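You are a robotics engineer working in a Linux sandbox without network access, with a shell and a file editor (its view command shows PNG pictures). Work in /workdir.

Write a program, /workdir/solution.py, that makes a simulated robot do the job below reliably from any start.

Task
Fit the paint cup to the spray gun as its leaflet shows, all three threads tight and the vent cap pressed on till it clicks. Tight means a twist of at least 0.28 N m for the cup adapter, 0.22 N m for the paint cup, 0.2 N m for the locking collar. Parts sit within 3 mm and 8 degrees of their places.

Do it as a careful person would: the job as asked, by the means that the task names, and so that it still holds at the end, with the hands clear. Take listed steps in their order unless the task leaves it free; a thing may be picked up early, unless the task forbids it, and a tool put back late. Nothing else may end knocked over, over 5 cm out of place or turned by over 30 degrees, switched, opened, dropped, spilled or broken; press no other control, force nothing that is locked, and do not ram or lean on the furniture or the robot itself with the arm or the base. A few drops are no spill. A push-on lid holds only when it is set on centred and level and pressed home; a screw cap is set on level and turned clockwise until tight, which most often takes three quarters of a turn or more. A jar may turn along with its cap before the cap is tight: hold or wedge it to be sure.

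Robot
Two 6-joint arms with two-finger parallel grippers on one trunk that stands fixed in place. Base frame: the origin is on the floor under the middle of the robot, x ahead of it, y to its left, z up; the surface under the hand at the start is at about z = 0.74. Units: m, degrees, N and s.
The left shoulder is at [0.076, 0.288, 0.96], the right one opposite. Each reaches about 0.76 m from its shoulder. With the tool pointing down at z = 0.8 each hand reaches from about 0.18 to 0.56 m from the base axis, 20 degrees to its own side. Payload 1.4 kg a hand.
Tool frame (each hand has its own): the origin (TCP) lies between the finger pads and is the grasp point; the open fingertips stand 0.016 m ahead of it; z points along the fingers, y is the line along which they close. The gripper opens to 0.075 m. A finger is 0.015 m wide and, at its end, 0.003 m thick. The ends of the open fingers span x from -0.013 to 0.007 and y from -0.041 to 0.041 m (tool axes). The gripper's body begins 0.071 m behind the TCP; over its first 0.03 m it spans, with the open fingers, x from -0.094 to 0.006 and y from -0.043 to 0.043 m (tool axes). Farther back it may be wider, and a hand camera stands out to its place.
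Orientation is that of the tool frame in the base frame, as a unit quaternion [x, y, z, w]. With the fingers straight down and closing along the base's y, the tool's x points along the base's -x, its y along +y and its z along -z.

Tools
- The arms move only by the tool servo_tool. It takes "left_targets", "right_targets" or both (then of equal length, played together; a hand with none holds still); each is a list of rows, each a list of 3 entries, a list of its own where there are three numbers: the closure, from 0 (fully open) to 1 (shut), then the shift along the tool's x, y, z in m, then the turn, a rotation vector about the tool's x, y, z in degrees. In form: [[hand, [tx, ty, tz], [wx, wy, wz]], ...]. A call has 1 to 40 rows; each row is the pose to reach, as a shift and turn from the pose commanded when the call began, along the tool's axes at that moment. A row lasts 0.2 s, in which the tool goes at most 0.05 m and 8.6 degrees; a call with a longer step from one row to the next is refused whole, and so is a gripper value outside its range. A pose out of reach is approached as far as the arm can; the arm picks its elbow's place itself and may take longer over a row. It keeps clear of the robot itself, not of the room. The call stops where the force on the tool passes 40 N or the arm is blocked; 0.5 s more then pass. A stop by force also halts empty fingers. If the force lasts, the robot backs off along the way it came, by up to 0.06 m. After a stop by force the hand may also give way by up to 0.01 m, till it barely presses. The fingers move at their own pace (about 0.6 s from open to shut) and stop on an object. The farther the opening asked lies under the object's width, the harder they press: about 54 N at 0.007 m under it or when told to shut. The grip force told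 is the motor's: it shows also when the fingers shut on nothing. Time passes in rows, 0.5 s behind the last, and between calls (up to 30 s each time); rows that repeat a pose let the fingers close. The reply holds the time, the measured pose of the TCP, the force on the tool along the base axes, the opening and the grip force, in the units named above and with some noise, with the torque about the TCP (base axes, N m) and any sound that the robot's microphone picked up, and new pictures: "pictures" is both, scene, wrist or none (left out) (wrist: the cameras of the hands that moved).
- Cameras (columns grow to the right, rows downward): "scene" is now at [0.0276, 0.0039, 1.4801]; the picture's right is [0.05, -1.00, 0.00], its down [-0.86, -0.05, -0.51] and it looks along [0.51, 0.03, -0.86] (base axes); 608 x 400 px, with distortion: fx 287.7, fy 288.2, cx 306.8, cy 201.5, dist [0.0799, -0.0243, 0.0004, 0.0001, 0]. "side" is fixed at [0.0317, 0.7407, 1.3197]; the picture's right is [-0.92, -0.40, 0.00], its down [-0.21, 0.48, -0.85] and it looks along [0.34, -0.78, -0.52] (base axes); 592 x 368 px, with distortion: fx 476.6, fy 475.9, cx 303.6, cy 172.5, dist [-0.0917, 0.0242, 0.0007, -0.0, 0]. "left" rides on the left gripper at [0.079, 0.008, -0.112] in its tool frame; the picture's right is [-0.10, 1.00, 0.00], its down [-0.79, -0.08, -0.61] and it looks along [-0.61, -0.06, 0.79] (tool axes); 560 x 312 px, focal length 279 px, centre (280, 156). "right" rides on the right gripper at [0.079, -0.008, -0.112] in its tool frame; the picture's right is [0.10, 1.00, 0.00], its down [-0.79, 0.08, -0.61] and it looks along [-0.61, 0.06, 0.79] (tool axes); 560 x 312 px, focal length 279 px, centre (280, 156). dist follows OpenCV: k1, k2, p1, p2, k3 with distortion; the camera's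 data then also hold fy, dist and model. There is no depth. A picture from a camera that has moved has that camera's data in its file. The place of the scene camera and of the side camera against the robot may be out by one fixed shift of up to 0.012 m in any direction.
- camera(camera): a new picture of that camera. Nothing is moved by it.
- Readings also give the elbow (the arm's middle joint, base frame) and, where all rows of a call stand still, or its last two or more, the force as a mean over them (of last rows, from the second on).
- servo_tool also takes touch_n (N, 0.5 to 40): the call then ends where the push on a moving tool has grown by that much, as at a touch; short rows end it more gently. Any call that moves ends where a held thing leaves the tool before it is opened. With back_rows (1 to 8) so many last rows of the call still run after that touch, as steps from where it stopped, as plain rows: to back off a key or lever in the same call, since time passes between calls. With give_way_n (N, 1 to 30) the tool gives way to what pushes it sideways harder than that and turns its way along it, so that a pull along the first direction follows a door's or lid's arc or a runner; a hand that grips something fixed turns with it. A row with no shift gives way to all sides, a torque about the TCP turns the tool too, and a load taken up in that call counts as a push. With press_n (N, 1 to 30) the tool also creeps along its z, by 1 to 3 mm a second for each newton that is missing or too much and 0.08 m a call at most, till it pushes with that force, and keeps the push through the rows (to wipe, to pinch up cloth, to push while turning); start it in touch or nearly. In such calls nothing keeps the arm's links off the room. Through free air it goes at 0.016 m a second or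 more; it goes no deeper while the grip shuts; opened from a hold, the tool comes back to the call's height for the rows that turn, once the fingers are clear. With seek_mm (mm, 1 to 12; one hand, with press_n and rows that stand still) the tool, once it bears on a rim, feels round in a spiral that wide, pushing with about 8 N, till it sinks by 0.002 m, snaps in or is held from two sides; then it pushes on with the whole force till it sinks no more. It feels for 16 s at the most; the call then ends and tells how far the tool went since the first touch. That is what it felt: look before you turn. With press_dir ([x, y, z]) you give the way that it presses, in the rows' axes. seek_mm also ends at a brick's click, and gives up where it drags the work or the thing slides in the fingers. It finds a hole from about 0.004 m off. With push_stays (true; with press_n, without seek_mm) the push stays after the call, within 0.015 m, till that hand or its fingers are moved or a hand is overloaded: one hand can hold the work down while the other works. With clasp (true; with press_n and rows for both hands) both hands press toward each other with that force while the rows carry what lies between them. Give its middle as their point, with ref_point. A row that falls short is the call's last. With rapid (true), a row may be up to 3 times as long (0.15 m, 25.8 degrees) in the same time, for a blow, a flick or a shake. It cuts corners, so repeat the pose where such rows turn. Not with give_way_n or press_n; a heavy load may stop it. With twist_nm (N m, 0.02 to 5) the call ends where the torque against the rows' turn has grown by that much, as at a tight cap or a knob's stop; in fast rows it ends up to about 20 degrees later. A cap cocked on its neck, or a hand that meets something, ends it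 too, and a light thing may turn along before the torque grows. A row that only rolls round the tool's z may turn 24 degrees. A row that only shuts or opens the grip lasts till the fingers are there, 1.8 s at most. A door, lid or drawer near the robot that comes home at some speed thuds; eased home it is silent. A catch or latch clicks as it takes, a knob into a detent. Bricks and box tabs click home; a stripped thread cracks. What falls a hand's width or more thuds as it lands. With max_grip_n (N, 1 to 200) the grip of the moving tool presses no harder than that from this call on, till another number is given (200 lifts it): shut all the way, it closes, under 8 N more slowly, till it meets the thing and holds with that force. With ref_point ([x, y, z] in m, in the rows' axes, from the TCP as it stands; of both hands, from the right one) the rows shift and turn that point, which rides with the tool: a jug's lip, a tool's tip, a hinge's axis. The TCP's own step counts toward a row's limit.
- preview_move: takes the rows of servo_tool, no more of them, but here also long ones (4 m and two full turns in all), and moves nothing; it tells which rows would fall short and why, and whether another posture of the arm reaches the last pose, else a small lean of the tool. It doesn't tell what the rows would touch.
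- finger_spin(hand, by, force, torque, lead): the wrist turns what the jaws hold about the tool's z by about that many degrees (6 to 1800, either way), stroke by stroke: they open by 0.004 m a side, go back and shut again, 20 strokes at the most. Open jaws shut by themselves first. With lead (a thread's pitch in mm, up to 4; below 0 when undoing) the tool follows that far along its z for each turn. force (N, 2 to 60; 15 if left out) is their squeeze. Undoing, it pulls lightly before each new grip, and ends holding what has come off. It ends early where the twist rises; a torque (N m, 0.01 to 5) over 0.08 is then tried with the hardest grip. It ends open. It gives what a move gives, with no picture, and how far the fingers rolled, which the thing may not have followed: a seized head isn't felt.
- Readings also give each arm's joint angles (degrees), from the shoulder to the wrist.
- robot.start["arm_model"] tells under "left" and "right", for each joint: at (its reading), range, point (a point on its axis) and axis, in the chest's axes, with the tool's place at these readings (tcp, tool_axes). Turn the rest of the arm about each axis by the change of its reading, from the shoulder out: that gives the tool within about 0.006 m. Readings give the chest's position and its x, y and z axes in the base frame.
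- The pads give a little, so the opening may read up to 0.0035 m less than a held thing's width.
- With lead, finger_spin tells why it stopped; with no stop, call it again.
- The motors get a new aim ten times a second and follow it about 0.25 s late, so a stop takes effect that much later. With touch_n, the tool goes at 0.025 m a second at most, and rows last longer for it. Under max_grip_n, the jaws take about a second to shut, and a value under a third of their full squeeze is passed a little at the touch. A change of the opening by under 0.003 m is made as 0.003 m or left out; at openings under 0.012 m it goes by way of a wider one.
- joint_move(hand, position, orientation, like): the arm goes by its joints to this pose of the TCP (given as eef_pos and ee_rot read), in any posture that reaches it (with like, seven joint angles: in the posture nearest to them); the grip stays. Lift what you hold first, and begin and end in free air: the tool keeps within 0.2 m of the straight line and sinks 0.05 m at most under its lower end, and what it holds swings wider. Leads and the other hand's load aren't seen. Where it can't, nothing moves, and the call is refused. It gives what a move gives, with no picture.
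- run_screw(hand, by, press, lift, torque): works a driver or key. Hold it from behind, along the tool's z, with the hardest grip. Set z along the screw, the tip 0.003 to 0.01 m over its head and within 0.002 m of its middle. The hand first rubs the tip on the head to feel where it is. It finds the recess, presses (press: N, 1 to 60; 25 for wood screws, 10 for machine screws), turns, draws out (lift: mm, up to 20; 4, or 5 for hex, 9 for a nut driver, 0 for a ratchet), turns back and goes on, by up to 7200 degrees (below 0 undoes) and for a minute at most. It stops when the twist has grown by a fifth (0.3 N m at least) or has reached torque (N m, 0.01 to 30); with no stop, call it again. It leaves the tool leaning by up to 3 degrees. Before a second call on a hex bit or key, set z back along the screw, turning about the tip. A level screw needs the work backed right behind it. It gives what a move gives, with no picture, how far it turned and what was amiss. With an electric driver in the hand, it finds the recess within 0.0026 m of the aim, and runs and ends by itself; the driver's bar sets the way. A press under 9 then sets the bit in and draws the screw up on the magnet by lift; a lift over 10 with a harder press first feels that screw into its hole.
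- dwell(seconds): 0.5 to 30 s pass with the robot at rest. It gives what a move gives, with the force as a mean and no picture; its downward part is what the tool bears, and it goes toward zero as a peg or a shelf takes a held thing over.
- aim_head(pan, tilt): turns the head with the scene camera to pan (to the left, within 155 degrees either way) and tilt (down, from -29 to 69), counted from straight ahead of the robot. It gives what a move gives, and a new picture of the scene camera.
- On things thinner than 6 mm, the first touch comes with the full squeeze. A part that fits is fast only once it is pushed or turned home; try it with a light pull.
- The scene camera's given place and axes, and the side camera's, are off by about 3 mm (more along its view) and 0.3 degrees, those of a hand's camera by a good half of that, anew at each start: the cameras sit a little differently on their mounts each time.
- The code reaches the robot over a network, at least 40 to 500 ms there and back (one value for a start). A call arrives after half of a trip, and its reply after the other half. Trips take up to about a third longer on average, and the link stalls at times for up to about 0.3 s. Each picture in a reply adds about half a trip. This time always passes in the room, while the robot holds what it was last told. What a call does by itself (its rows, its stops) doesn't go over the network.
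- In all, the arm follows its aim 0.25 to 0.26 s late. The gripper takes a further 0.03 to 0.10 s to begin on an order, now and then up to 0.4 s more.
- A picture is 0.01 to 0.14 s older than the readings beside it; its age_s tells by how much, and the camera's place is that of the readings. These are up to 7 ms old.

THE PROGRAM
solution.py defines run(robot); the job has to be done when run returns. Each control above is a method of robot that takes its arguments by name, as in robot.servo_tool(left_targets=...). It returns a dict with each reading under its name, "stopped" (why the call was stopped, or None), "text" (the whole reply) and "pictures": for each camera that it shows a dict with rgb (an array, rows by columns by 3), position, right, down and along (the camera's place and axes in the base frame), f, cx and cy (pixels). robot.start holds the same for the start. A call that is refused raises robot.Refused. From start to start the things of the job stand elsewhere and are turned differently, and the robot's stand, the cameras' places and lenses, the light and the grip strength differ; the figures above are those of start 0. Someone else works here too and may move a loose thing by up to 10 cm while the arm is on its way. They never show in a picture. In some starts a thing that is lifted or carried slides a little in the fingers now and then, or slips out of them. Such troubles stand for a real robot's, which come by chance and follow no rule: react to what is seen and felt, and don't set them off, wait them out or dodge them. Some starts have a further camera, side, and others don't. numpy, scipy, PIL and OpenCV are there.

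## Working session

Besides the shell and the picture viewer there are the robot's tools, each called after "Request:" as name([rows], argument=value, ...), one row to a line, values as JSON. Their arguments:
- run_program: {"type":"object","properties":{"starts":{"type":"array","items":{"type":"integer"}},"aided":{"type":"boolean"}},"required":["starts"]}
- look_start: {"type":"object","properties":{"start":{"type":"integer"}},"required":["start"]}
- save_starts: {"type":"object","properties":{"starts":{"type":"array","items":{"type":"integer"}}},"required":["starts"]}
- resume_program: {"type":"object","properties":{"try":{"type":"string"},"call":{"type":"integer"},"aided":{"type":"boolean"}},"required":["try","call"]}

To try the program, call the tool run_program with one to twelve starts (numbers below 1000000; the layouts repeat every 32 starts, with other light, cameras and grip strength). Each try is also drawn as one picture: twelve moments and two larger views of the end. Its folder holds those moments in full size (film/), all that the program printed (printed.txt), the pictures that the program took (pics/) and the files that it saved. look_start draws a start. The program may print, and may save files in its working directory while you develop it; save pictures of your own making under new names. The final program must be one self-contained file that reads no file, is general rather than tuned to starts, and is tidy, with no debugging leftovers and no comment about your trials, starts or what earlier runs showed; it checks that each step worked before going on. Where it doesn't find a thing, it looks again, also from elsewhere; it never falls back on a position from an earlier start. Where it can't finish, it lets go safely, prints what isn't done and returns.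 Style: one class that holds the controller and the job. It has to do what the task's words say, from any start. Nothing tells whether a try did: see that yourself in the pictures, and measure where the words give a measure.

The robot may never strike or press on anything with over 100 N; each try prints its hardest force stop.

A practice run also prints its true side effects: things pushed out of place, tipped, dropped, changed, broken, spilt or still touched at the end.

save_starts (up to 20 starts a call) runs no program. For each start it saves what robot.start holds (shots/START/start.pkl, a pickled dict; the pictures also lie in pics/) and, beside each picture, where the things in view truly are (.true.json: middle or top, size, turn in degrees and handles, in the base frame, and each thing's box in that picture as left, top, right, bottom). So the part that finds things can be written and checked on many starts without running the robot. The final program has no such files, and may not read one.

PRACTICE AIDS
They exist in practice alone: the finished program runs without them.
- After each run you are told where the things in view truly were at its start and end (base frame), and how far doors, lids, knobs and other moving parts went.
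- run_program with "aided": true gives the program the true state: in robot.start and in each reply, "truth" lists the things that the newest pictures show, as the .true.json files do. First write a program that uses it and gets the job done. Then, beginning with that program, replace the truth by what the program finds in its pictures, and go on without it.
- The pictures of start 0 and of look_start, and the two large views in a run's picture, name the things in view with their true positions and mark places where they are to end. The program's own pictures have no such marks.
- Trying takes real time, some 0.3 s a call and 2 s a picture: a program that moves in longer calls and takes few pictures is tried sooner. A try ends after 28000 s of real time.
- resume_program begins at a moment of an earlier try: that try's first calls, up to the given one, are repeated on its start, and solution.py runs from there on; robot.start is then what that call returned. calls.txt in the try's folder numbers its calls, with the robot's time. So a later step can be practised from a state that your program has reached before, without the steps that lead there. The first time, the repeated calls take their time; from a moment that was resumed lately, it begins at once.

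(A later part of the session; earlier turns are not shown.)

```bash
cd /workdir && sed -n 520,800p job.py
```

```text
    def resting_places(self, name):
        """Poses in which a part could be set down, standing or lying, on roomy spots of the board in easy reach."""
        shape, points, spots = PARTS[name].shape, table_grid(self.table + BOARD_THICKNESS + 0.005), []
        room = (self.board.half - np.abs((points - self.board.centre) @ self.board.axes))[:, :2].min(1) + 0.015
        for block in self.blocks[1:]:
            room = np.minimum(room, box_distance(block, points))
        for thing in self.obstacles(but=name):
            room = np.minimum(room, np.linalg.norm((points - middle(thing))[:, :2], axis=1) - thing.shape.reach)
        for side in (1, -1, 1, -1):
            reach = np.linalg.norm((points - arm_base(side))[:, :2], axis=1)
            best = np.argmax(np.minimum(room, shape.reach + 0.05) - 0.15 * np.abs(reach - 0.33))
            if room[best] > shape.reach + 0.012:
                spots.append(points[best])
            room[np.linalg.norm(points - points[best], axis=1) < 0.07] = 0
        return [posed(shape, spot, axis, self.board) for spot in spots for axis in (UP, -UP, *cone(UP, 90, 8))]

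    def plan_grip(self, name, onto_gun):
        """How to pick a part up: to fit it if that can be done at once, else as the first of a few moves
        that leave it where and how it can be fitted from."""
        grips, thing = PARTS[name].grips, self.grounded(self.loose[name])
        wide, narrow = (self.grip_costs(grips, thing, play, self.obstacles(but=name)) for play in (PICK_PLAY, TIGHT_PLAY))
        frames = poses_round(thing, BEARINGS, grips.pitch[:, None], 0.0)[1]
        eyes = pinch_place(thing, frames, grips.level[:, None]) + frames @ CAMERA_PLACE
        blind = np.any([behind_box(eyes.reshape(-1, 3), middle(thing), block) for block in self.blocks[1:]], axis=0)
        picking = np.minimum(wide, narrow + 2.5) + 3 * blind.reshape(eyes.shape[:2])
        for failed in self.shunned:
            picking[list(SIDE).index(failed.hand)] += 3 * np.exp(3 * (np.einsum("...ij,ij", frames, failed.axes) - 3))
        firmness, seating = 3 * shortfall(grips.contact, 0.014), self.seating_costs(name, grips)
        fitting = seating.min(2) + shortfall(np.isfinite(seating).sum(2), 10) + np.abs(grips.pitch) / 60
        total, goal = picking.min(2) + firmness + fitting, None
        if not (onto_gun and np.isfinite(total).any()):
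            places = self.resting_places(name)
            if not places:
                raise NoWay(f"there is no room to set the {name} down")
            handling = np.array([self.grip_costs(grips, place, PICK_PLAY, self.obstacles_at(name)).min(2)
                                 for place in places])
            leaving = handling + np.array([4 if place.axis[2] > 0.5 else 7 for place in places])[:, None, None]
            onward = fitting
            for _ in range(3):
                through = leaving + (handling + firmness + onward).min((1, 2))[:, None, None]
                onward = np.minimum(fitting, through.min(0))
            total = picking.min(2) + firmness + through.min(0)
            goal = places[through.reshape(len(places), -1)[:, total.argmin()].argmin()]
        if not np.isfinite(total).any():
            raise NoWay(f"neither hand can get at the {name}")
        arm, row = np.unravel_index(total.argmin(), total.shape)
        best = arm, row, picking[arm, row].argmin()
        self.last_grip = Record(name=name, hand=list(SIDE)[arm], way=grips[row:row + 1], radius=grips.radius[row],
                                axes=frames[best[1:]], goal=goal,
                                play=PICK_PLAY if wide[best] < narrow[best] + 2.5 else TIGHT_PLAY)
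        self.note("plan", self.last_grip, total.min(), picking[best])
        return self.last_grip

    def plan_drag(self, name):
        """The hand, the pose that hooks into a part's mouth, and a clear way along the ground to an easy grip."""
        thing, others, plans = self.grounded(self.loose[name]), self.obstacles(but=name), []
        frames = pointing(*combinations(np.arange(-120, 121, 10), np.arange(0, 51, 5), np.arange(-120, 121, 10)))
        places = middle(thing) + (thing.shape.middle - 0.002) * UP - frames @ HOOK
        fits = distance(thing, places[:, None] + hand_balls(0.0) @ np.swapaxes(frames, 1, 2)) - HAND_BALLS[:, 3]
        frames, places = frames[fits.min(1) > 0.002], places[fits.min(1) > 0.002]
        for shift in 0.09 * np.array(cone(UP, 90, 16) if len(places) and abs(thing.axis[2]) > 0.9 else []):
            way = np.linspace(0, 1, 5)[:, None, None] * shift
            room = self.room_distance(rim_points(thing) + way + 0.008 * UP, others).min(1)
            end = body(thing.shape, thing.origin + shift, thing.axis)
            if room.min() < min(room[0], 0.005) - 0.001 or abs(height_over_ground(end, self.board)) > 0.003:
                continue
            cost = self.grip_costs(PARTS[name].grips, end, PICK_PLAY, others).min()
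            for hand in SIDE:
                q = self.solve(hand, places + np.r_[way, [[0.025 * UP]]], np.broadcast_to(frames, (6, *frames.shape)))
                for i in np.flatnonzero(self.slack(hand, q).min(0) > 4):
                    gap = (self.room_distance(self.balls(hand, q[:, i], 0.0), others) - BALL_RADII)[:, ~FINGERTIPS].min()
                    if gap > 0.004 and np.isfinite(cost):
                        plans.append(Record(hand=hand, place=places[i], axes=frames[i], shift=shift, cost=cost - 300 * gap))
        if not plans:
            raise NoWay(f"neither hand can get at the {name}")
        return min(plans, key=lambda plan: plan.cost)

    def plan_turning(self, name):
        """The grip that turns a part on the gun best, with its first bearing and how far it can go clockwise."""
        grips, bearings = PARTS[name].grips, np.arange(0, 360, 5.0)
        grips = grips[grips.seats & (grips.pitch >= 0) & (grips.pitch <= 70)]
        free = np.isfinite(self.grip_costs(grips, self.seat(name), RELEASE_PLAY, self.obstacles_at(name), bearings))
        arcs = 5.0 * np.cumprod([np.roll(free, steps, axis=2) for steps in range(41)], axis=0)[1:].sum(0)
        merit = 2 * np.log(arcs + 1e-3) - (grips.pitch / 20 + 2 * shortfall(grips.contact, 0.016) - grips.level)[:, None]
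        arm, row, first = np.unravel_index(merit.argmax(), merit.shape)
        return Record(name=name, hand=list(SIDE)[arm], pitch=grips.pitch[row], level=grips.level[row],
                      radius=grips.radius[row], first=bearings[first], arc=arcs[arm, row, first])

    # ------------------------------------------------------------ picking up and setting down

    def sight(self, hand, things, others, views, lean):
        """Place bodies anew in a hand's own picture, unless they are hidden in that; earlier views help to tell
        how far away they are. Returns whether they are still there."""
        own, before = self.look(hand), middle(things[-1])
        edges = [seen_outline(thing, own, others) for thing in things]
        if sum(len(edge.points) for edge in edges) < 0.2 * sum(edge.whole for edge in edges):
            return True
        score = search(things, [own], 0.01, others)
        own.slack, seen = 0.0002, group(things, 0.004, lean)
        seen.first_pivot = before
        for view in views:
            view.slack = 0.002
        fit([seen], [own, *views], (4, 3, 2, 2, 1.5), others, np.outer([0] + [1] * len(views), before - seen.pivot))
        self.note("sight", score, seen, [own, *views])
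        return score > 0.27

    def grasp(self, grip, views):
        """Pinch a loose part."""
        hand, thing, way = grip.hand, self.loose[grip.name], grip.way[0]
        opening = min(OPEN, 2 * grip.radius + grip.play)
        place = pinch_place(self.grounded(thing), grip.axes, way.level)
        self.park(OTHER[hand])
        self.closure[hand] = 1 - opening / OPEN
        self.travel(hand, place + self.way_out(hand, place, grip.axes, opening, 0.03), grip.axes)
        planned = thing.axis
        if not self.sight(hand, [thing], self.obstacles(but=grip.name), views, 2):
            raise Setback(f"the {grip.name} is no longer where it was")
        axes = rot(swing(planned, thing.axis)) @ grip.axes
        tips = pinch_place(self.grounded(thing), axes, way.level) + hand_balls(opening) @ axes.T
        sunk = (HAND_BALLS[:, 3] - np.minimum(box_distance(self.board, tips), tips[:, 2] - self.table)).max()
        self.approach(hand, pinch_place(thing, axes, way.level) + np.clip(sunk, 0, 0.003) * UP, axes)
        self.set_opening(hand, 0, CARRY_GRIP)
        self.show(hand, "shut")
        if abs(self.width(hand) - 2 * grip.radius + 0.001) > 0.004:
            self.set_opening(hand, opening)
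            raise Setback(f"the fingers missed the {grip.name}")
        grip.thing = in_tool(self.loose.pop(grip.name), *self.pose(hand))
        grip.thing.origin[1], grip.thing.axis = 0, unit(grip.thing.axis * [1, 0, 1])
        self.held[hand] = grip

    def check_grip(self, hand, watching=()):
        """Measure whether the held part has slid or turned, in its own hand's view, which is returned,
        and in any views that watch it."""
        own, (place, axes), others = self.look(hand), self.pose(hand), self.obstacles()

        def tried(start, drop, degrees):
            thing = body(start.shape, start.origin - drop * UP, start.axis)
            displace([thing], 0, rot(np.radians(degrees) * axes[:, 1]), place + axes @ PINCH)
            thing.score = search([thing], [own], 0.007, others) - 3 * drop - 0.005 * abs(degrees)
            if watching:
                thing.score += best_shift([([thing], view, 1) for view in watching], 0.009, [thing, *others])[1]
            return thing

        thing = self.in_hand(hand)
        for changes in ([(drop, 0) for drop in np.arange(0, 0.6 * thing.shape.high, 0.007)],
                        [(0, degrees) for degrees in range(-32, 33, 8)]):
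            thing = max((tried(thing, *change) for change in changes), key=lambda one: one.score)
        self.note("grip", hand, thing, own, watching)
        self.held[hand].thing = in_tool(thing, place, axes)
        return own

    def require_firm_hold(self, hand):
        self.check_grip(hand)
        grip = self.held[hand]
        if abs((PINCH - grip.thing.origin) @ grip.thing.axis - grip.way.level[0]) > 0.012:
            raise Setback(f"the {grip.name} has slid in the fingers")

    def carry(self, hand, goal, costs):
        """Bring the held part to a pose, with the hand at the cheapest bearing that it can get to."""
        thing, way = self.held[hand].thing, self.held[hand].way[0]
        for i in np.argsort(costs)[:min(6, np.isfinite(costs).sum())]:
            axes = poses_round(goal, BEARINGS[i], way.pitch, way.level)[1]
            axes = rot(swing(axes @ thing.axis, goal.axis)) @ axes
            place = goal.origin - axes @ thing.origin
            if self.slack(hand, self.solve(hand, place, axes)) > 1:
                with suppress(NoWay):
                    return self.travel(hand, place, axes)
        raise NoWay(f"the {self.held[hand].name} cannot be carried there")

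    def lower(self, hand, down, height, centre=None):
        """Lower the held part from about this height until it stops following, on a line through a centre."""
        beyond = 0.0
        for _ in range(24):
            before, drop = self.in_hand(hand).origin, float(np.clip(height / 2, 0.003, 0.01))
            aside = np.zeros(3) if centre is None else centre - before - ((centre - before) @ down) * down
            self.slide(hand, drop * down + 0.6 * aside * (np.linalg.norm(aside) > 0.0005), step=0.002)
            sunk = (self.in_hand(hand).origin - before) @ down
            height, beyond = height - sunk, max(0.0, beyond + drop - sunk)
            self.show(hand, f"sink {beyond * 1000:.1f}")
            if beyond > 0.009 or (beyond > 0.004 and self.reply[hand + "_ft_force"] @ down < -3):
                break

    def set_down(self, hand):
        """Set the held part on the board: where that was planned, or else wherever it is easiest."""
        grip, arm = self.held[hand], list(SIDE).index(hand)
        options = [(self.grip_costs(grip.way, goal, PICK_PLAY, self.obstacles())[arm, 0], goal)
                   for goal in ([grip.goal] if grip.goal else self.resting_places(grip.name))]
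        grip.goal = None
        self.park(OTHER[hand])
        for costs, goal in sorted(options, key=lambda one: one[0].min() - 3 * one[1].axis[2]):
            with suppress(NoWay):
                self.carry(hand, body(goal.shape, goal.origin + 0.025 * UP, goal.axis), costs)
                break
        else:
            raise NoWay(f"the {grip.name} cannot be set down")
        own = self.check_grip(hand)
        thing = self.in_hand(hand)
        fit([group([thing], 0.001, 5)], [own], (3, 2, 2, 1.5))
        grip.thing = in_tool(thing, *self.pose(hand))
        self.slide(hand, goal.origin + 0.015 * UP - thing.origin, swing(thing.axis, goal.axis), thing.origin, 0.005)
        self.lower(hand, -UP, 0.012)
        self.let_go(hand, grip.radius)
        self.withdraw(hand)

    def drag_out(self, name, views):
        """Hook the shut fingers into an open part that no grip gets at, and drag it to where one does."""
        thing, others, plan = self.loose[name], self.obstacles(but=name), self.plan_drag(name)
        self.park(OTHER[plan.hand])
        self.closure[plan.hand] = 1.0
        self.travel(plan.hand, plan.place + 0.025 * UP, plan.axes)
        before = thing.origin
        if not self.sight(plan.hand, [thing], others, views, 2):
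            raise Setback(f"the {name} is no longer where it was")
        self.approach(plan.hand, plan.place + thing.origin - before, plan.axes)
        self.slide(plan.hand, plan.shift, step=0.006)
        thing.origin = thing.origin + plan.shift - 0.008 * unit(plan.shift)
        self.slide(plan.hand, -0.006 * unit(plan.shift))
        self.slide(plan.hand, 0.03 * UP, step=0.008)

    def fetch(self, name, onto_gun=True):
        """Find a part and lift it, moving and regripping it first where the hand could not fit it as it lies."""
        for _ in range(5):
            views = self.locate(name)
            for other in set(self.gone(views)) - {name}:
                with suppress(Setback):
                    self.locate(other)
            try:
                grip = self.plan_grip(name, onto_gun)
            except NoWay:
                self.drag_out(name, views)
                continue
            self.grasp(grip, views)
            self.slide(grip.hand, 0.006 * UP, step=0.003)
            self.withdraw(grip.hand)
            self.require_firm_hold(grip.hand)
            if grip.goal is None:
                return grip.hand
            self.set_down(grip.hand)
            if not onto_gun:
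                return None
        raise Setback(f"the {name} could not be gripped the right way up")

    def clear_the_way(self):
        """Move now the parts that would be hard to get at once the cup stands on the gun."""
        for name in [name for name in list(PARTS)[4:] if name in self.loose]:
            now, later = (self.grip_costs(PARTS[name].grips, self.grounded(self.loose[name]), PICK_PLAY, things).min()
                          for things in (self.obstacles(but=name), self.obstacles_at(name)))
            self.note("later", name, now, later)
            if later > now + 3:
                try:
                    self.fetch(name, onto_gun=False)
                except Setback as setback:
                    self.recover(setback)

    # ------------------------------------------------------------ setting a part on the gun

    def offset(self, name, thing):
        """Where a body's foot is from a part's seat: sideways, and how high; and by how many degrees it leans."""
        seat = self.seat(name)
        off = thing.origin - seat.origin
        return off - (off @ seat.axis) * seat.axis, off @ seat.axis, degrees_between(thing.axis, seat.axis)

    def headroom(self, name):
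        """The height over its seat at which a part clears everything on the gun."""
        inlet = self.stack[0]
        return max((top.origin - inlet.origin) @ inlet.axis + top.shape.high for top in self.stack) - PARTS[name].seat

    def bring(self, name, hand):
        """Carry the held part to just over the gun, with the hand on its own side."""
        way, hover = self.held[hand].way, self.headroom(name) + 0.01
        hinges = poses_round(self.seat(name), BEARINGS, way.pitch[0], way.level[0])[1][:, :, 1]
        costs = self.seating_costs(name, way)[list(SIDE).index(hand), 0] - hinges @ pointing(-45 * SIDE[hand], 0)[:, 1]
        try:
            self.carry(hand, self.seat(name, hover + 0.35 * PARTS[name].shape.high), costs)
        except NoWay:
            self.carry(hand, self.seat(name, hover), costs)
        self.require_firm_hold(hand)
        side, height, _ = self.offset(name, self.in_hand(hand))
        self.slide(hand, (hover - height) * UP - side, step=0.005)

    def watch(self, name, hand):
```

```bash
cd /workdir && sed -n 800,1080p job.py
```

```text
    def watch(self, name, hand):
        """Measure the held part against the gun: in its own hand's camera, and from two sides in the other's."""
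        watching = self.look_round(OTHER[hand], self.in_hand(hand).origin, 0.19, 12)
        for view in watching:
            view.eye = view.eye - best_shift([(self.stack, view, 1)], 0.008, [self.in_hand(hand), *self.stack])[0]
        own, thing = self.check_grip(hand, watching), self.in_hand(hand)
        groups = line_up(thing, self.stack, own, watching, 0.009)
        self.held[hand].thing = in_tool(thing, *self.pose(hand))
        self.note("line", name, groups, [own, *watching], hand)
        return self.offset(name, thing)

    def steer(self, name, hand, rise):
        """Move the held part, upright, to a height over its seat."""
        thing, goal = self.in_hand(hand), self.seat(name, rise)
        turn, shift = swing(thing.axis, goal.axis), goal.origin - thing.origin
        self.slide(hand, shift, turn * (np.linalg.norm(turn) > 0.008), thing.origin, max(0.001, np.linalg.norm(shift) / 6))
        return self.offset(name, self.in_hand(hand))

    def hover(self, name, hand):
        """Bring the held part to just over the mouth of its mate."""
        entry, height = PARTS[name].entry, self.offset(name, self.in_hand(hand))[1]
        self.steer(name, hand, max(entry + 0.005, min(height, self.headroom(name) + 0.003)))
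        for _ in range(2):
            side, height, _ = self.steer(name, hand, entry + 0.002)
            self.show(hand, "  hover")
            if np.linalg.norm(side) < 0.0006 and height < entry + 0.0035:
                break

    def dab(self, name, hand, level, count):
        """Dab the held part on what it meets at this height, lifting and aiming anew, until it slips past."""
        up = self.stack[0].axis
        side, height, _ = self.offset(name, self.in_hand(hand))
        self.slide(hand, -(height - level + 0.005) * up - 0.5 * side, step=0.001)
        for left in range(count - 1, -1, -1):
            side, height, _ = self.offset(name, self.in_hand(hand))
            if height > level - 0.002 and (self.read_pose(hand)[0] - self.aim[hand][0]) @ up < 0.003:
                self.slide(hand, -0.003 * up, step=0.001)
                side, height, _ = self.offset(name, self.in_hand(hand))
            self.show(hand, f"dab {left}")
            if height < level - 0.002:
                return True
            place, axes = self.aim[hand]
            rises = (0.005, 0.009, 0.009, 0.006, 0.004, 0.002, 0.001, 0.0) if left else (0.005, 0.01)
            self.play(hand, [(place - 0.5 * side + rise * up, axes) for rise in rises])
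        return False

    def set_on(self, name, hand):
        """Line the held part up with its mate, let it slip in as far as it goes, and let go."""
        kit, lowered = PARTS[name], 0
        for _ in range(14):
            side, height, lean = self.watch(name, hand)
            inside = height < kit.entry - 0.0015 and np.linalg.norm(side) < 0.004
            if inside and (height < kit.proud + 0.003 or lowered > 3):
                self.let_go(hand, self.held[hand].radius)
                return self.withdraw(hand)
            if inside:
                self.steer(name, hand, height)
                if lowered > 1 and not self.dab(name, hand, height, 4):
                    lowered += 0.5
                    continue
            elif np.linalg.norm(side) > 0.007 or lean > 6:
                self.slide(hand, max(0.0, self.headroom(name) + 0.008 - height) * UP, step=0.005)
                self.steer(name, hand, self.headroom(name) + 0.008)
                continue
            else:
                self.hover(name, hand)
                if not self.dab(name, hand, kit.entry, 10):
                    continue
            self.lower(hand, -self.stack[0].axis, self.offset(name, self.in_hand(hand))[1], self.stack[0].origin)
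            self.relax(hand)
            lowered += 1
        raise Setback(f"the {name} does not slip onto its mate")

    def inspect(self, name, hand):
        """Measure how a part sits on the gun, and return the views; none if it is not there."""
        kit, under = PARTS[name], self.seat(name, PARTS[name].proud)
        if name in self.loose and np.linalg.norm(self.offset(name, self.loose[name])[0]) > 0.06:
            return []
        self.park(OTHER[hand])
        views = self.look_round(hand, under.origin + 0.7 * kit.shape.high * UP, 0.19, 20)
        search(self.stack, views, 0.008, [under])
        tried = [self.seat(name, rise) for rise in np.arange(0, self.headroom(name) + 0.004, 0.004)]
        thing = max(tried, key=lambda thing: search([thing], views, 0.003, self.stack))
        groups = [group(self.stack, 0.002, 0.7), group([thing], 0.002, 4)]
        groups[0].first_axis = UP
        fit(groups, views, (3, 2, 2, 1.5, 1.5))
        thing.score = rating(thing, views, self.stack)
        if thing.score < (LIKELY if self.is_in(name, thing) else SURE):
            tipped = find_part(kit.shape, [middle(self.seat(name, kit.entry))], views, None, self.stack)
            thing = tipped if tipped and tipped.score > thing.score else thing
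        self.note("inspect", name, thing, views)
        if thing.score < LIKELY:
            return []
        self.loose[name] = thing
        return views

    def is_in(self, name, thing):
        """Whether a part has slipped onto its mate as far as it goes without being screwed or pressed."""
        side, rise, lean = self.offset(name, thing)
        return rise < PARTS[name].proud + 0.002 and np.linalg.norm(side) < 0.004 and lean < 20

    # ------------------------------------------------------------ screwing and pressing

    def twist(self, hand, count=1):
        """The torque about the gun's axis with which the gripped part resists a clockwise turn."""
        inlet, torques = self.stack[0], []
        for reading in range(count):
            if reading:
                self.call("dwell", seconds=0.5)
            lever = self.pose(hand)[0] - inlet.origin
            torques.append((self.reply[hand + "_torque"] + np.cross(lever, self.reply[hand + "_ft_force"])) @ inlet.axis)
        return np.mean(torques)

    def swivel(self, hand, degrees, **options):
        """Turn a hand about the gun's axis, anticlockwise."""
        inlet = self.stack[0]
        return self.slide(hand, np.zeros(3), np.radians(degrees) * inlet.axis, inlet.origin, **options)

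    def room_to_turn(self, plan):
        (u, v), hinge = across(self.stack[0].axis), self.pose(plan.hand)[1][:, 1]
        return (np.degrees(np.arctan2(-hinge @ u, hinge @ v)) - plan.first + plan.arc + 60) % 360 - 60

    def draw_near(self, name, hand, pose_at, views):
        """Come up to a part on the gun, checking where it is from close by; `pose_at` gives the tool's pose for it."""
        self.park(OTHER[hand])
        place, axes = pose_at()
        self.travel(hand, place + self.way_out(hand, place, axes, OPEN * (1 - self.closure[hand])), axes)
        if not self.sight(hand, [*self.stack, self.loose[name]], [], views, 0.3):
            raise Setback("the gun is no longer where it was")
        self.approach(hand, *pose_at())

    def take_hold(self, plan, force, rise):
        """Turn the open hand back to its first bearing and grip the part there."""
        self.swivel(plan.hand, plan.arc - self.room_to_turn(plan))
        self.settle(plan.hand, *poses_round(self.seat(plan.name, rise), plan.first, plan.pitch, plan.level), 0.0015)
        self.set_opening(plan.hand, 0, force)
        if abs(self.width(plan.hand) - 2 * plan.radius + 0.001) > 0.004:
            self.let_go(plan.hand, plan.radius)
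            raise Setback(f"the {plan.name} is not where it should be on the gun")

    def screw(self, plan, rise, views):
        """Run a part down its thread with a light grip, then tighten it in small steps with a firm one."""
        kit, hand, turned, idle, held = PARTS[plan.name], plan.hand, 0.0, [0.05], 0
        self.note("turning", plan)
        if plan.arc < 20:
            raise NoWay(f"neither hand can turn the {plan.name}")
        self.closure[hand] = 1 - min(1, (2 * plan.radius + RELEASE_PLAY) / OPEN)
        self.draw_near(plan.name, hand, lambda: poses_round(self.seat(plan.name, rise), plan.first - plan.arc / 2,
                                                            plan.pitch, plan.level), views)
        for _ in range(6 + int(360 * (kit.turns + 1) / plan.arc)):
            if not held:
                self.take_hold(plan, SPIN_GRIP, max(0.0, rise - kit.proud * turned / (360 * kit.turns)))
                self.slide(hand, -0.003 * self.stack[0].axis)
                room = self.room_to_turn(plan)
                snug = self.swivel(hand, -room, twist_nm=0.1)
                turned += room - self.room_to_turn(plan)
                idle += [] if snug else [self.twist(hand)]
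                self.show(hand, f"turn {turned:.0f} tw {self.twist(hand):.2f}")
                self.let_go(hand, plan.radius)
                if not snug and turned < 360 * kit.turns + 30:
                    continue
            twist = self.tighten(plan, AMPLE * kit.twist, np.clip(np.median(idle), 0.03, 0.1))
            held = held + 1 if twist > kit.twist else 0
            if twist >= AMPLE * kit.twist or held > 1:
                return self.withdraw(hand)
        raise Setback(f"the {plan.name} turns without getting tight")

    def tighten(self, plan, wanted, friction):
        """Turn a part on until it resists with the wanted twist or the stroke ends; returns the twist it bore."""
        hand, twists = plan.hand, [0.0] * 5
        self.take_hold(plan, FULL_GRIP if plan.radius < 0.02 else FIRM_GRIP, 0.0)
        while twists[-1] < wanted and self.room_to_turn(plan) > max(3, plan.arc - 70):
            self.swivel(hand, -float(np.clip((0.35 - twists[-1]) / 0.06, 1.5, 4)))
            twist = self.twist(hand) - friction
            twists.append(self.twist(hand, 4 if twist > wanted - 0.05 else 2) - friction if twist > 0.15 else twist)
            self.show(hand, f"tight {plan.arc - self.room_to_turn(plan):.1f} tw {twists[-1] + friction:.2f}")
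        self.let_go(hand, plan.radius)
        return twists[-1] if twists[-1] >= wanted else sorted(twists)[-5]

    def press_home(self, name, hand, views):
        """Push a part down with the shut fingertips, harder and harder until it clicks."""
        def top():
            return self.seat(name, PARTS[name].shape.high).origin

        rise = self.offset(name, self.loose[name])[1]
        frames = pointing(*combinations(np.arange(-100, 101, 10), np.arange(10, 70, 2.5)))
        q = self.solve(hand, top() + 0.02 * UP - frames @ PUSHING_TIP, frames)
        cost = -frames[:, 2, 2] ** 2 + 0.1 * shortfall(self.slack(hand, q), 15)
        axes = frames[np.argmin(cost + 9 * ((self.slack(hand, q) < 6) | (self.clearance(hand, q, 0) < 0.005)))]
        self.closure[hand] = 1.0
        self.draw_near(name, hand, lambda: (top() + (rise + 0.002) * UP - axes @ PUSHING_TIP, axes), views)
        place = top() - axes @ PUSHING_TIP
        for force in range(3, 31, 3):
            stopped = self.lean_on(hand, place, axes, np.outer([force - 2, force - 1, force, force], -UP), PUSHING_TIP)
            self.show(hand, f"press {force} {(self.pose(hand)[0] + self.pose(hand)[1] @ PUSHING_TIP - top()) * 1000}")
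            if stopped or (self.clicked and force >= 15):
                break
        if not stopped:
            self.lean_on(hand, place, axes, np.outer(np.arange(force, -1, -3), -UP), PUSHING_TIP)
        self.slide(hand, 0.03 * UP, step=0.008)

    # ------------------------------------------------------------ the steps

    def recover(self, setback):
        """After a setback, leave both hands empty and in free air."""
        print(f"Setback: {setback}.")
        self.note("SETBACK", setback)
        for hand in SIDE:
            with suppress(Setback):
                if self.held[hand]:
                    self.unload(hand)
                if self.clearance(hand, self.joints(hand), self.width(hand)) < 0.012:
                    self.withdraw(hand)

    def unload(self, hand):
        """Let go of a part on the gun if it is in its mate, and otherwise set it down on the board."""
        grip = self.held[hand]
        side, height, _ = self.offset(grip.name, self.in_hand(hand))
        if np.linalg.norm(side) < 0.004 and height < PARTS[grip.name].entry - 0.0015:
            return self.let_go(hand, grip.radius)
        if np.linalg.norm(side) < 0.05:
            self.slide(hand, max(0.0, self.headroom(grip.name) + 0.015 - height) * UP, step=0.005)
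        self.set_down(hand)

    def fit_part(self, name):
        """Take a part from wherever it is to its seat, and make it fast there."""
        kit, plan = PARTS[name], self.plan_turning(name)
        begun, fast, self.clicked, self.shunned = False, not (kit.twist or kit.clicks), False, []
        for _ in range(14):
            try:
                self.last_grip = None
                for hand in SIDE:
                    if self.held[hand]:
                        self.unload(hand)
                views = self.inspect(name, plan.hand) if begun else []
                if not views:
                    begun = True
                    hand = self.fetch(name)
                    self.bring(name, hand)
                    self.set_on(name, hand)
                    continue
                rise, fast = self.offset(name, self.loose[name])[1], fast or (kit.clicks and self.clicked)
                if not self.is_in(name, self.loose[name]):
                    grip = self.plan_grip(name, onto_gun=True)
                    self.grasp(grip, views)
                    if not grip.goal:
                        self.set_on(name, grip.hand)
                elif fast and rise < 0.002:
                    del self.loose[name]
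                    return self.stack.append(self.seat(name))
                elif kit.twist:
                    self.screw(plan, max(rise, 0.0), views)
                    fast = True
                else:
                    self.press_home(name, plan.hand, views)
            except Setback as setback:
                self.shunned += [self.last_grip] if self.last_grip else []
                self.recover(setback)
        raise Setback(f"the {name} could not be fitted")

    def run(self):
        to_do = list(PARTS)
        try:
            self.take_stock(self.survey())
            self.clear_the_way()
            while to_do:
                self.fit_part(to_do[0])
                print(f"The {to_do.pop(0)} is fitted.")
                self.checkpoint()
        except (Setback, self.robot.Refused) as setback:
            self.recover(setback)
            print(f"Not done: {', '.join(to_do)}.")
        for hand in SIDE:
            with suppress(Setback):
                self.park(hand)
```

```bash
cd /workdir && cat vis.py
```

```text
from geo import *

# ---------------------------------------------------------------- turned parts and their outlines
CELL = 0.00025


def solid(profile, colour):
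    """A solid of revolution from its (radius, height) corners in mm, listed anticlockwise."""
    corners = np.array(profile, float) / 1000
    low, high, radius = corners[:, 1].min(), corners[:, 1].max(), corners[:, 0].max()
    steps = np.roll(corners, -1, axis=0) - corners
    r, z = np.meshgrid(np.arange(0, radius + 0.02, CELL), np.arange(low - 0.02, high + 0.02, CELL), indexing="ij")
    field, inside = np.full(r.shape, 1.0), np.zeros(r.shape, bool)
    for (r0, z0), (dr, dz) in zip(corners, steps):
        if r0 == 0 and dr == 0:
            continue
        t = np.clip(((r - r0) * dr + (z - z0) * dz) / (dr * dr + dz * dz), 0, 1)
        field = np.minimum(field, np.hypot(r - r0 - t * dr, z - z0 - t * dz))
        if dz:
            inside ^= ((z0 > z) != (z0 + dz > z)) & (r < r0 + (z - z0) * dr / dz)
    return Record(corners=corners, steps=steps, normals=unit(steps[:, ::-1] * [1, -1]), low=low, high=high,
                  radius=radius, middle=(low + high) / 2, reach=np.hypot(radius, (high - low) / 2),
                  field=np.where(inside, -field, field).astype(np.float32), samples={}, colour=colour,
                  two_way=np.allclose(*(sorted(map(tuple, np.c_[corners[:, 0], z].round(5)))
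                                        for z in (corners[:, 1], low + high - corners[:, 1]))))


def body(shape, origin, axis=UP):
    return Record(shape=shape, origin=np.array(origin, float), axis=np.array(axis, float))


def middle(thing):
    return thing.origin + thing.shape.middle * thing.axis


def distance(thing, points):
    """Signed distance of points from a body's surface."""
    shape, offset = thing.shape, points - thing.origin
    z = offset @ thing.axis
    i = np.sqrt(np.maximum(np.einsum("...i,...i", offset, offset) - z * z, 0)) / CELL
    j = (z - shape.low + 0.02) / CELL
    ic, jc = np.minimum(i, shape.field.shape[0] - 1), np.clip(j, 0, shape.field.shape[1] - 1)
    return shape.field[(ic + 0.5).astype(int), (jc + 0.5).astype(int)] + np.hypot(i - ic, j - jc) * CELL


def hidden(points, rays, thing, count=40):
    """Which rays, leaving the points, pass through the body."""
    offset = middle(thing) - points
    along = np.einsum("ni,ni->n", offset, rays)
    half = np.sqrt(np.maximum(thing.shape.reach ** 2 - np.einsum("ni,ni->n", offset, offset) + along ** 2, 0))
    near = np.flatnonzero((half > 0) & (along + half > 0))
    result = np.zeros(len(points), bool)
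    if len(near):
        t = np.linspace(np.maximum(along - half, 0.0005)[near], (along + half)[near], count, axis=1)
        result[near] = distance(thing, points[near, None] + t[..., None] * rays[near, None]).min(1) < -0.00022
    return result


def outline_samples(shape, spacing):
    """Rows of (corner, share of the next side, angle or nan for a side's own limb)."""
    if spacing not in shape.samples:
        rows = []
        for i, ((r, _), step) in enumerate(zip(shape.corners, shape.steps)):
            if r > 0:
                n = max(10, int(2 * np.pi * r / spacing))
                rows += [(i, 0, (k + 0.5) * 2 * np.pi / n, 0) for k in range(n)]
            if shape.normals[i, 0] > 0.1:
                n = int(np.linalg.norm(step) / spacing + 0.3)
                rows += [(i, (k + 0.5) / n, 0, side) for k in range(n) for side in (-1, 1)]
        shape.samples[spacing] = np.array(rows).T
    return shape.samples[spacing]


def outline(thing, eye, spacing):
    """The edges of a body that an eye sees, in the body's own axes (u, v, axis)."""
    shape, frame = thing.shape, np.array([*across(thing.axis), thing.axis])
    eye = frame @ (eye - thing.origin)
    out, bearing = np.hypot(*eye[:2]) + 1e-9, np.arctan2(eye[1], eye[0])
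    index, share, angle, side = outline_samples(shape, spacing)
    index = index.astype(int)
    r, z = (shape.corners[index] + share[:, None] * shape.steps[index]).T
    after, before = shape.normals[index], shape.normals[index - 1]
    limb = side != 0
    cos = (after[:, 0] * r - after[:, 1] * (eye[2] - z)) / (np.maximum(after[:, 0], 0.01) * out)
    angle = np.where(limb, side * np.arccos(np.clip(cos, -1, 1)), angle)
    facing = [n[:, 0] * (out * np.cos(angle) - r) + n[:, 1] * (eye[2] - z) > 0 for n in (before, after)]
    convex = before[:, 0] * after[:, 1] - before[:, 1] * after[:, 0] > 0
    crease = facing[0] & facing[1] & ~limb
    keep = np.where(limb, np.abs(cos) < 1, crease | (convex & (facing[0] | facing[1])))
    radial = np.c_[np.cos(angle + bearing), np.sin(angle + bearing), np.zeros(len(r))]
    points = radial * r[:, None] + z[:, None] * UP
    keep[keep] = ~hidden(points[keep], unit(eye - points[keep]), body(shape, np.zeros(3)))
    tangent = np.where(limb[:, None], radial * -after[:, 1:] + after[:, :1] * UP, np.cross(UP, radial))
    mean = np.where(limb[:, None], after, after + before)
    normal = radial * mean[:, :1] + mean[:, 1:] * UP
    points, tangent, normal = points[keep], tangent[keep], unit(normal[keep])
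    beside = points + 0.001 * normal
    rim = ~crease[keep] & ~hidden(beside, unit(beside - eye), body(shape, np.zeros(3)), 24)
    return Record(points=points @ frame, tangent=tangent @ frame, normal=normal @ frame, rim=rim,
                  crease=crease[keep], index=index[keep], share=share[keep], radial=radial[keep] @ frame)


def hand_distance(points, width):
    """Rough signed distance of points, in tool axes, from the two fingers and their rail."""
    x, y, z = points[..., 0], np.abs(points[..., 1]) - width / 2, points[..., 2]
    finger = np.maximum.reduce([-y, y - finger_thickness(z), z - 0.016, x - 0.007, 0.7 * (finger_back(z) - x),
                                -0.085 - z])
    rail = np.maximum.reduce([z + 0.06, -0.09 - z, x - 0.008, -0.1 - x, y + width / 2 - 0.062])
    return np.minimum(finger, rail)


def behind_hand(points, eye, hand):
    """Which points a hand (place, axes, opening) hides from the eye."""
    place, axes, width = hand
    points, eye = (points - place) @ axes, (eye - place) @ axes
    result = np.zeros(len(points), bool)
    for level in width / 2 + np.array([0, 0.003, 0.008, 0.014, 0.02]):
        for side in (-1, 1):
            t = (side * (level + 1e-5) - points[:, 1]) / (eye[1] - points[:, 1] + 1e-9)
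            crossing = points + t[:, None] * (eye - points)
            crossing[:, 1] = side * (level + 0.0015)
            result |= (t > 0) & (t < 1) & (hand_distance(crossing, width) < 0.0012)
    for level in (-0.06, -0.085):
        t = (level - points[:, 2]) / (eye[2] - points[:, 2] + 1e-9)
        result |= (t > 0) & (t < 1) & (hand_distance(points + t[:, None] * (eye - points), width) < 0.002)
    return result


def behind_box(points, eye, block):
    start, way = (points - block.centre) @ block.axes, (eye - points) @ block.axes
    crossings = (np.array([[-1], [1]])[..., None] * (block.half - 0.003) - start) / (way + 1e-12)
    enter, leave = crossings.min(0).max(1), crossings.max(0).min(1)
    return (enter < leave) & (enter > 0) & (enter < 1)


def in_sight(view, points):
    """Which points show in a view, past the hands and the fixed things."""
    keep = in_picture(view, project(view, points)) & ((points - view.eye) @ view.axes[:, 2] > 0.03)
    for block in view.blocks:
        keep[keep] = ~behind_box(points[keep], view.eye, block)
    for hand in view.hands:
        near = segment_distance(view.eye, points, hand[0] - 0.04 * hand[1][:, 2]) < 0.14
        keep[keep & near] = ~behind_hand(points[keep & near], view.eye, hand)
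    return keep


def project(view, points):
    local = (points - view.eye) @ view.axes
    return local[..., :2] / np.maximum(local[..., 2:], 0.01) * view.focal + view.centre


def in_picture(view, pixels, margin=3):
    height, width = view.rgb.shape[:2]
    return ((pixels > margin) & (pixels < [width - 1 - margin, height - 1 - margin])).all(-1)


def sample(image, pixels):
    """The image's values at an array of pixel places, rows by columns by 2."""
    return cv2.remap(image, pixels.astype(np.float32), None, cv2.INTER_LINEAR, borderMode=cv2.BORDER_REPLICATE)


def seen_outline(thing, view, others=(), pixels=3.0):
    """The part of a body's outline that shows in a view, past the hands and other bodies."""
    metres = pixels * np.linalg.norm(middle(thing) - view.eye) / view.focal
    edge = outline(thing, view.eye, 0.001 * 1.5 ** round(np.log(metres / 0.001) / np.log(1.5)))
    points = thing.origin + edge.points
    keep, edge.whole = in_sight(view, points), len(points)
    for other in others:
        keep[keep] = ~hidden(points[keep], unit(view.eye - points[keep]), other, 24)
    for name, value in vars(edge).items():
        if name != "whole":
            setattr(edge, name, value[keep])
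    return edge


def edge_map(view):
    """Per pixel, how clear an edge it is, as a vector at twice the edge normal's angle."""
    if "edges" not in view.maps:
        mixed = view.image @ np.float32([[1 / 3, 0.87, -0.5], [1 / 3, -0.87, -0.5], [1 / 3, 0, 1]])
        dx, dy = (cv2.Sobel(mixed, -1, *order, scale=1 / 8) for order in ((1, 0), (0, 1)))
        xx, yy, xy = (dx * dx).sum(2), (dy * dy).sum(2), (dx * dy).sum(2)
        strength = np.sqrt(xx + yy) + 1e-6
        crest = (strength / cv2.dilate(strength, np.ones((3, 3)))) ** 2
        clear = crest * strength / (strength + 0.03 * cv2.blur(mixed[..., 0], (5, 5)) + 1.5)
        view.maps["edges"] = np.dstack([xx - yy, 2 * xy]) * (clear / strength ** 2)[..., None]
    return view.maps["edges"]


def colour_map(view, colour):
    """Per pixel, from 0 to 1, how well it suits a colour: ranges of hue, saturation and brightness."""
    if colour not in view.maps:
        hue, saturation, value = cv2.split(cv2.cvtColor(view.image / np.float32(255), cv2.COLOR_RGB2HSV))
        saturation = saturation * value / (value + 0.03)
        suits = np.ones_like(hue)
        for level, (low, high), soft in zip(((hue + 60) % 360 - 60, saturation, value), colour, (6, 0.12, 0.1)):
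            suits *= np.clip(0.5 + np.minimum(level - low, high - level) / soft, 0, 1)
        view.maps[colour] = suits
    return view.maps[colour]


def response(thing, view, others, radius):
    """How well a body's outline and colour suit the picture, for each shift of up to so many pixels."""
    edge = seen_outline(thing, view, others)
    if len(edge.points) < 4:
        return np.zeros((2 * radius + 1,) * 2, np.float32), 0, edge.whole
    pixels, normals, _ = outline_pixels(view, thing.origin + edge.points, edge)
    low = np.floor(pixels.min(0)).astype(int) - 3
    size = np.ceil(pixels.max(0)).astype(int) + 4 - low
    stencil = np.zeros((size[1], size[0], 3), np.float32)
    marks = [(pixels, 0, normals[:, 0] ** 2 - normals[:, 1] ** 2), (pixels, 1, 2 * normals.prod(1)),
             (pixels - 1.5 * normals, 2, 0.2 + 0.2 * edge.rim), (pixels + 2 * normals, 2, -0.3 * edge.rim)]
    even = 1 / (np.exp(8 * (normals @ normals.T - 1)).sum(1) + 0.03 * len(pixels))
    for places, channel, weights in marks:
        column, row = np.round(places - low).astype(int).T
        np.add.at(stencil, (row, column, channel), weights * even / even.mean())
    cut = np.float32([[1, 0, radius - low[0]], [0, 1, radius - low[1]]])
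    patch = np.dstack([cv2.warpAffine(layer, cut, tuple(size + 2 * radius), flags=cv2.INTER_NEAREST)
                       for layer in (edge_map(view), colour_map(view, thing.shape.colour))])
    return cv2.matchTemplate(patch, stencil, cv2.TM_CCORR), len(pixels), edge.whole


def best_shift(terms, span, everything):
    """The shift, up to a span, that suits the pictures best; a term is bodies, a view and the shift's sign."""
    steps = np.linspace(-span, span, 21)
    shifts = np.column_stack(combinations(steps, steps, steps))
    shifts = shifts[np.linalg.norm(shifts, axis=1) < 1.05 * span]
    total, count = np.zeros(len(shifts)), 10
    for things, view, sign in terms:
        pivot = middle(things[-1])
        moves = project(view, pivot + sign * shifts) - project(view, pivot)
        radius = int(min(np.abs(moves).max(), 90)) + 2
        found = [response(thing, view, [t for t in everything if t is not thing], radius) for thing in things]
        blur = 0.6 + (0.5 * view.slack + 0.03 * span) * view.focal / np.linalg.norm(pivot - view.eye)
        scores = cv2.GaussianBlur(sum(one[0] for one in found), (0, 0), 0.7)
        scores = cv2.GaussianBlur(cv2.dilate(scores, np.ones((2 * int(blur / 1.5) + 1,) * 2)), (0, 0), blur / 2)
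        total += sample(scores, moves[None] + radius)[0]
        count += sum(one[1] for one in found)
    total = total / count - 0.03 * (shifts ** 2).sum(1) / span ** 2
    return shifts[total.argmax()], total.max()


def search(things, views, span, others=()):
    """Shift bodies together, by up to a span, to where they suit all the views best."""
    shift, score = best_shift([(things, view, 1) for view in views], span, [*things, *others])
    for thing in things:
        thing.origin = thing.origin + shift
    return score


def outline_pixels(view, points, edge):
    """An outline in a picture: its pixels, outward normals, and how far a shift of a point moves it along them."""
    pixels = project(view, points)
    normals = unit((project(view, points + 0.0005 * edge.tangent) - pixels)[:, ::-1] * [1, -1])
    local = (points - view.eye) @ view.axes
    pull = np.c_[normals, -(normals * local[:, :2]).sum(1) / local[:, 2]] @ view.axes.T * (view.focal / local[:, 2:])
    sign = np.where((pull * edge.normal).sum(1) < 0, -1.0, 1.0)[:, None]
    return pixels, normals * sign, pull * sign


def edge_offsets(view, pixels, normals, reach):
    """Look along each normal for a step in the picture: its offset in pixels and how clear it is."""
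    pitch = 0.5 if reach <= 4 else 1.0
    offsets = np.arange(-reach - 2 * pitch, reach + 2.1 * pitch, pitch)
    line = pixels[:, None] + offsets[:, None] * normals[:, None]
    sideways = (normals[:, ::-1] * [1, -1])[:, None]
    values = sum(sample(view.image, line + k * sideways) for k in (-1.0, 0.0, 1.0)) / 3
    slope = (values[:, 2:] - values[:, :-2]) / (2 * pitch)
    grey = slope.mean(2)
    strength = np.sqrt(grey ** 2 + 1.5 * ((slope - grey[..., None]) ** 2).sum(2))
    left, mid, right = strength[:, :-2], strength[:, 1:-1], strength[:, 2:]
    clear = mid / (mid + 0.03 * values[:, 2:-2].mean((1, 2))[:, None] + 1.5)
    merit = clear * ((mid >= left) & (mid > right)) * np.exp(-0.5 * (offsets[2:-2] / (0.6 * reach)) ** 2)
    rows, best = np.arange(len(pixels)), merit.argmax(1)
    left, mid, right = left[rows, best], mid[rows, best], right[rows, best]
    fine = np.clip(0.5 * (right - left) / np.maximum(2 * mid - left - right, 1e-6), -0.5, 0.5)
    return offsets[best + 2] + fine * pitch, clear[rows, best] * (merit[rows, best] > 0)


def group(things, spread=0.01, lean=20.0):
    """Bodies that move as one, with how far (m, degrees) they may be from where they are now."""
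    pivot = middle(things[-1])
    return Record(things=things, pivot=pivot, first_pivot=pivot, first_axis=things[0].axis,
                  spread=spread, lean=np.radians(lean), support=0.0, seen=0.0, shares=[])


def displace(things, shift, turn, pivot):
    for thing in things:
        thing.origin, thing.axis = pivot + shift + turn @ (thing.origin - pivot), turn @ thing.axis


def fit(groups, views, reaches=(4, 3, 2, 2), others=(), nudges=0.0):
    """Move the groups until their outlines lie on the pictures' edges; each camera may give a little."""
    first = 5 * len(groups)
    nudges, edges = np.zeros((len(views), 3)) + nudges, {}
    everything = [thing for one in groups for thing in one.things] + list(others)
    for step, reach in enumerate(reaches):
        normal, pulls = np.zeros((first + nudges.size,) * 2), np.zeros(first + nudges.size)
        for g, one in enumerate(groups):
            u, v = across(one.things[0].axis)
            tally = np.zeros((len(views), 3))
            for k, view in enumerate(views):
                columns = np.r_[5 * g:5 * g + 5, first + 3 * k:first + 3 * k + 3]
                for thing in one.things:
                    key = id(thing), k
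                    if step % 2 == 0:
                        rest = [other for other in everything if other is not thing]
                        edges[key] = seen_outline(thing, view, rest, 4.0 if reach > 4 else 2.5), thing.axis
                    edge, axis = edges[key]
                    tally[k, 2] += edge.whole
                    if len(edge.points) < 4:
                        continue
                    points = thing.origin + edge.points @ rot(swing(axis, thing.axis)).T
                    pixels, normals, pull = outline_pixels(view, points + nudges[k], edge)
                    offset, clear = edge_offsets(view, pixels, normals, reach)
                    weight = 4 * (clear / reach) ** 2 / (1 + (offset / (0.3 * reach)) ** 2) ** 2
                    lever = np.cross(points - one.pivot, pull)
                    slope = np.c_[pull, lever @ u, lever @ v, pull]
                    normal[np.ix_(columns, columns)] += (slope.T * weight) @ slope
                    pulls[columns] += slope.T @ (weight * offset)
                    tally[k, :2] += clear @ np.exp(-offset ** 2), len(offset)
            one.support, one.seen = tally[:, 0].sum() / (tally[:, 1].sum() + 5), tally[:, 1].sum()
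            one.shares = tally
            back, own = swing(one.things[0].axis, one.first_axis), np.arange(5 * g, 5 * g + 5)
            prior = np.r_[np.ones(3) * one.spread, one.lean, one.lean] ** -2.0
            normal[own, own] += prior
            pulls[own] += prior * np.r_[one.first_pivot - one.pivot, back @ u, back @ v]
        prior, own = np.repeat([view.slack for view in views], 3) ** -2.0, np.arange(first, len(pulls))
        normal[own, own] += prior
        pulls[own] -= prior * nudges.ravel()
        change = np.linalg.solve(normal, pulls)
        nudges += change[first:].reshape(-1, 3)
        for one, step_of in zip(groups, change[:first].reshape(-1, 5)):
            displace(one.things, step_of[:3], rot(step_of[3:] @ np.array(across(one.things[0].axis))), one.pivot)
            one.pivot = one.pivot + step_of[:3]
    return nudges


def line_up(held, stack, own, watching, span):
    """Measure a held body against a stack, in its own hand's view and in views from the other hand."""
    everything = [held, *stack]
    shift = best_shift([(stack, own, -1)] + [([held], view, 1) for view in watching], span, everything)[0]
    for thing in stack:
        thing.origin = thing.origin - shift
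    for view in watching:
        view.eye, view.slack = view.eye - shift, 0.003
    groups, own.slack = [group(stack, 0.002, 0.7), group([held], 0.002, 6)], 0.0002
    groups[0].first_axis = UP
    for view, nudge in zip([own, *watching], fit(groups, [own, *watching], (3, 2, 2, 1.5, 1.5))):
        view.eye = view.eye - nudge
    return groups
```

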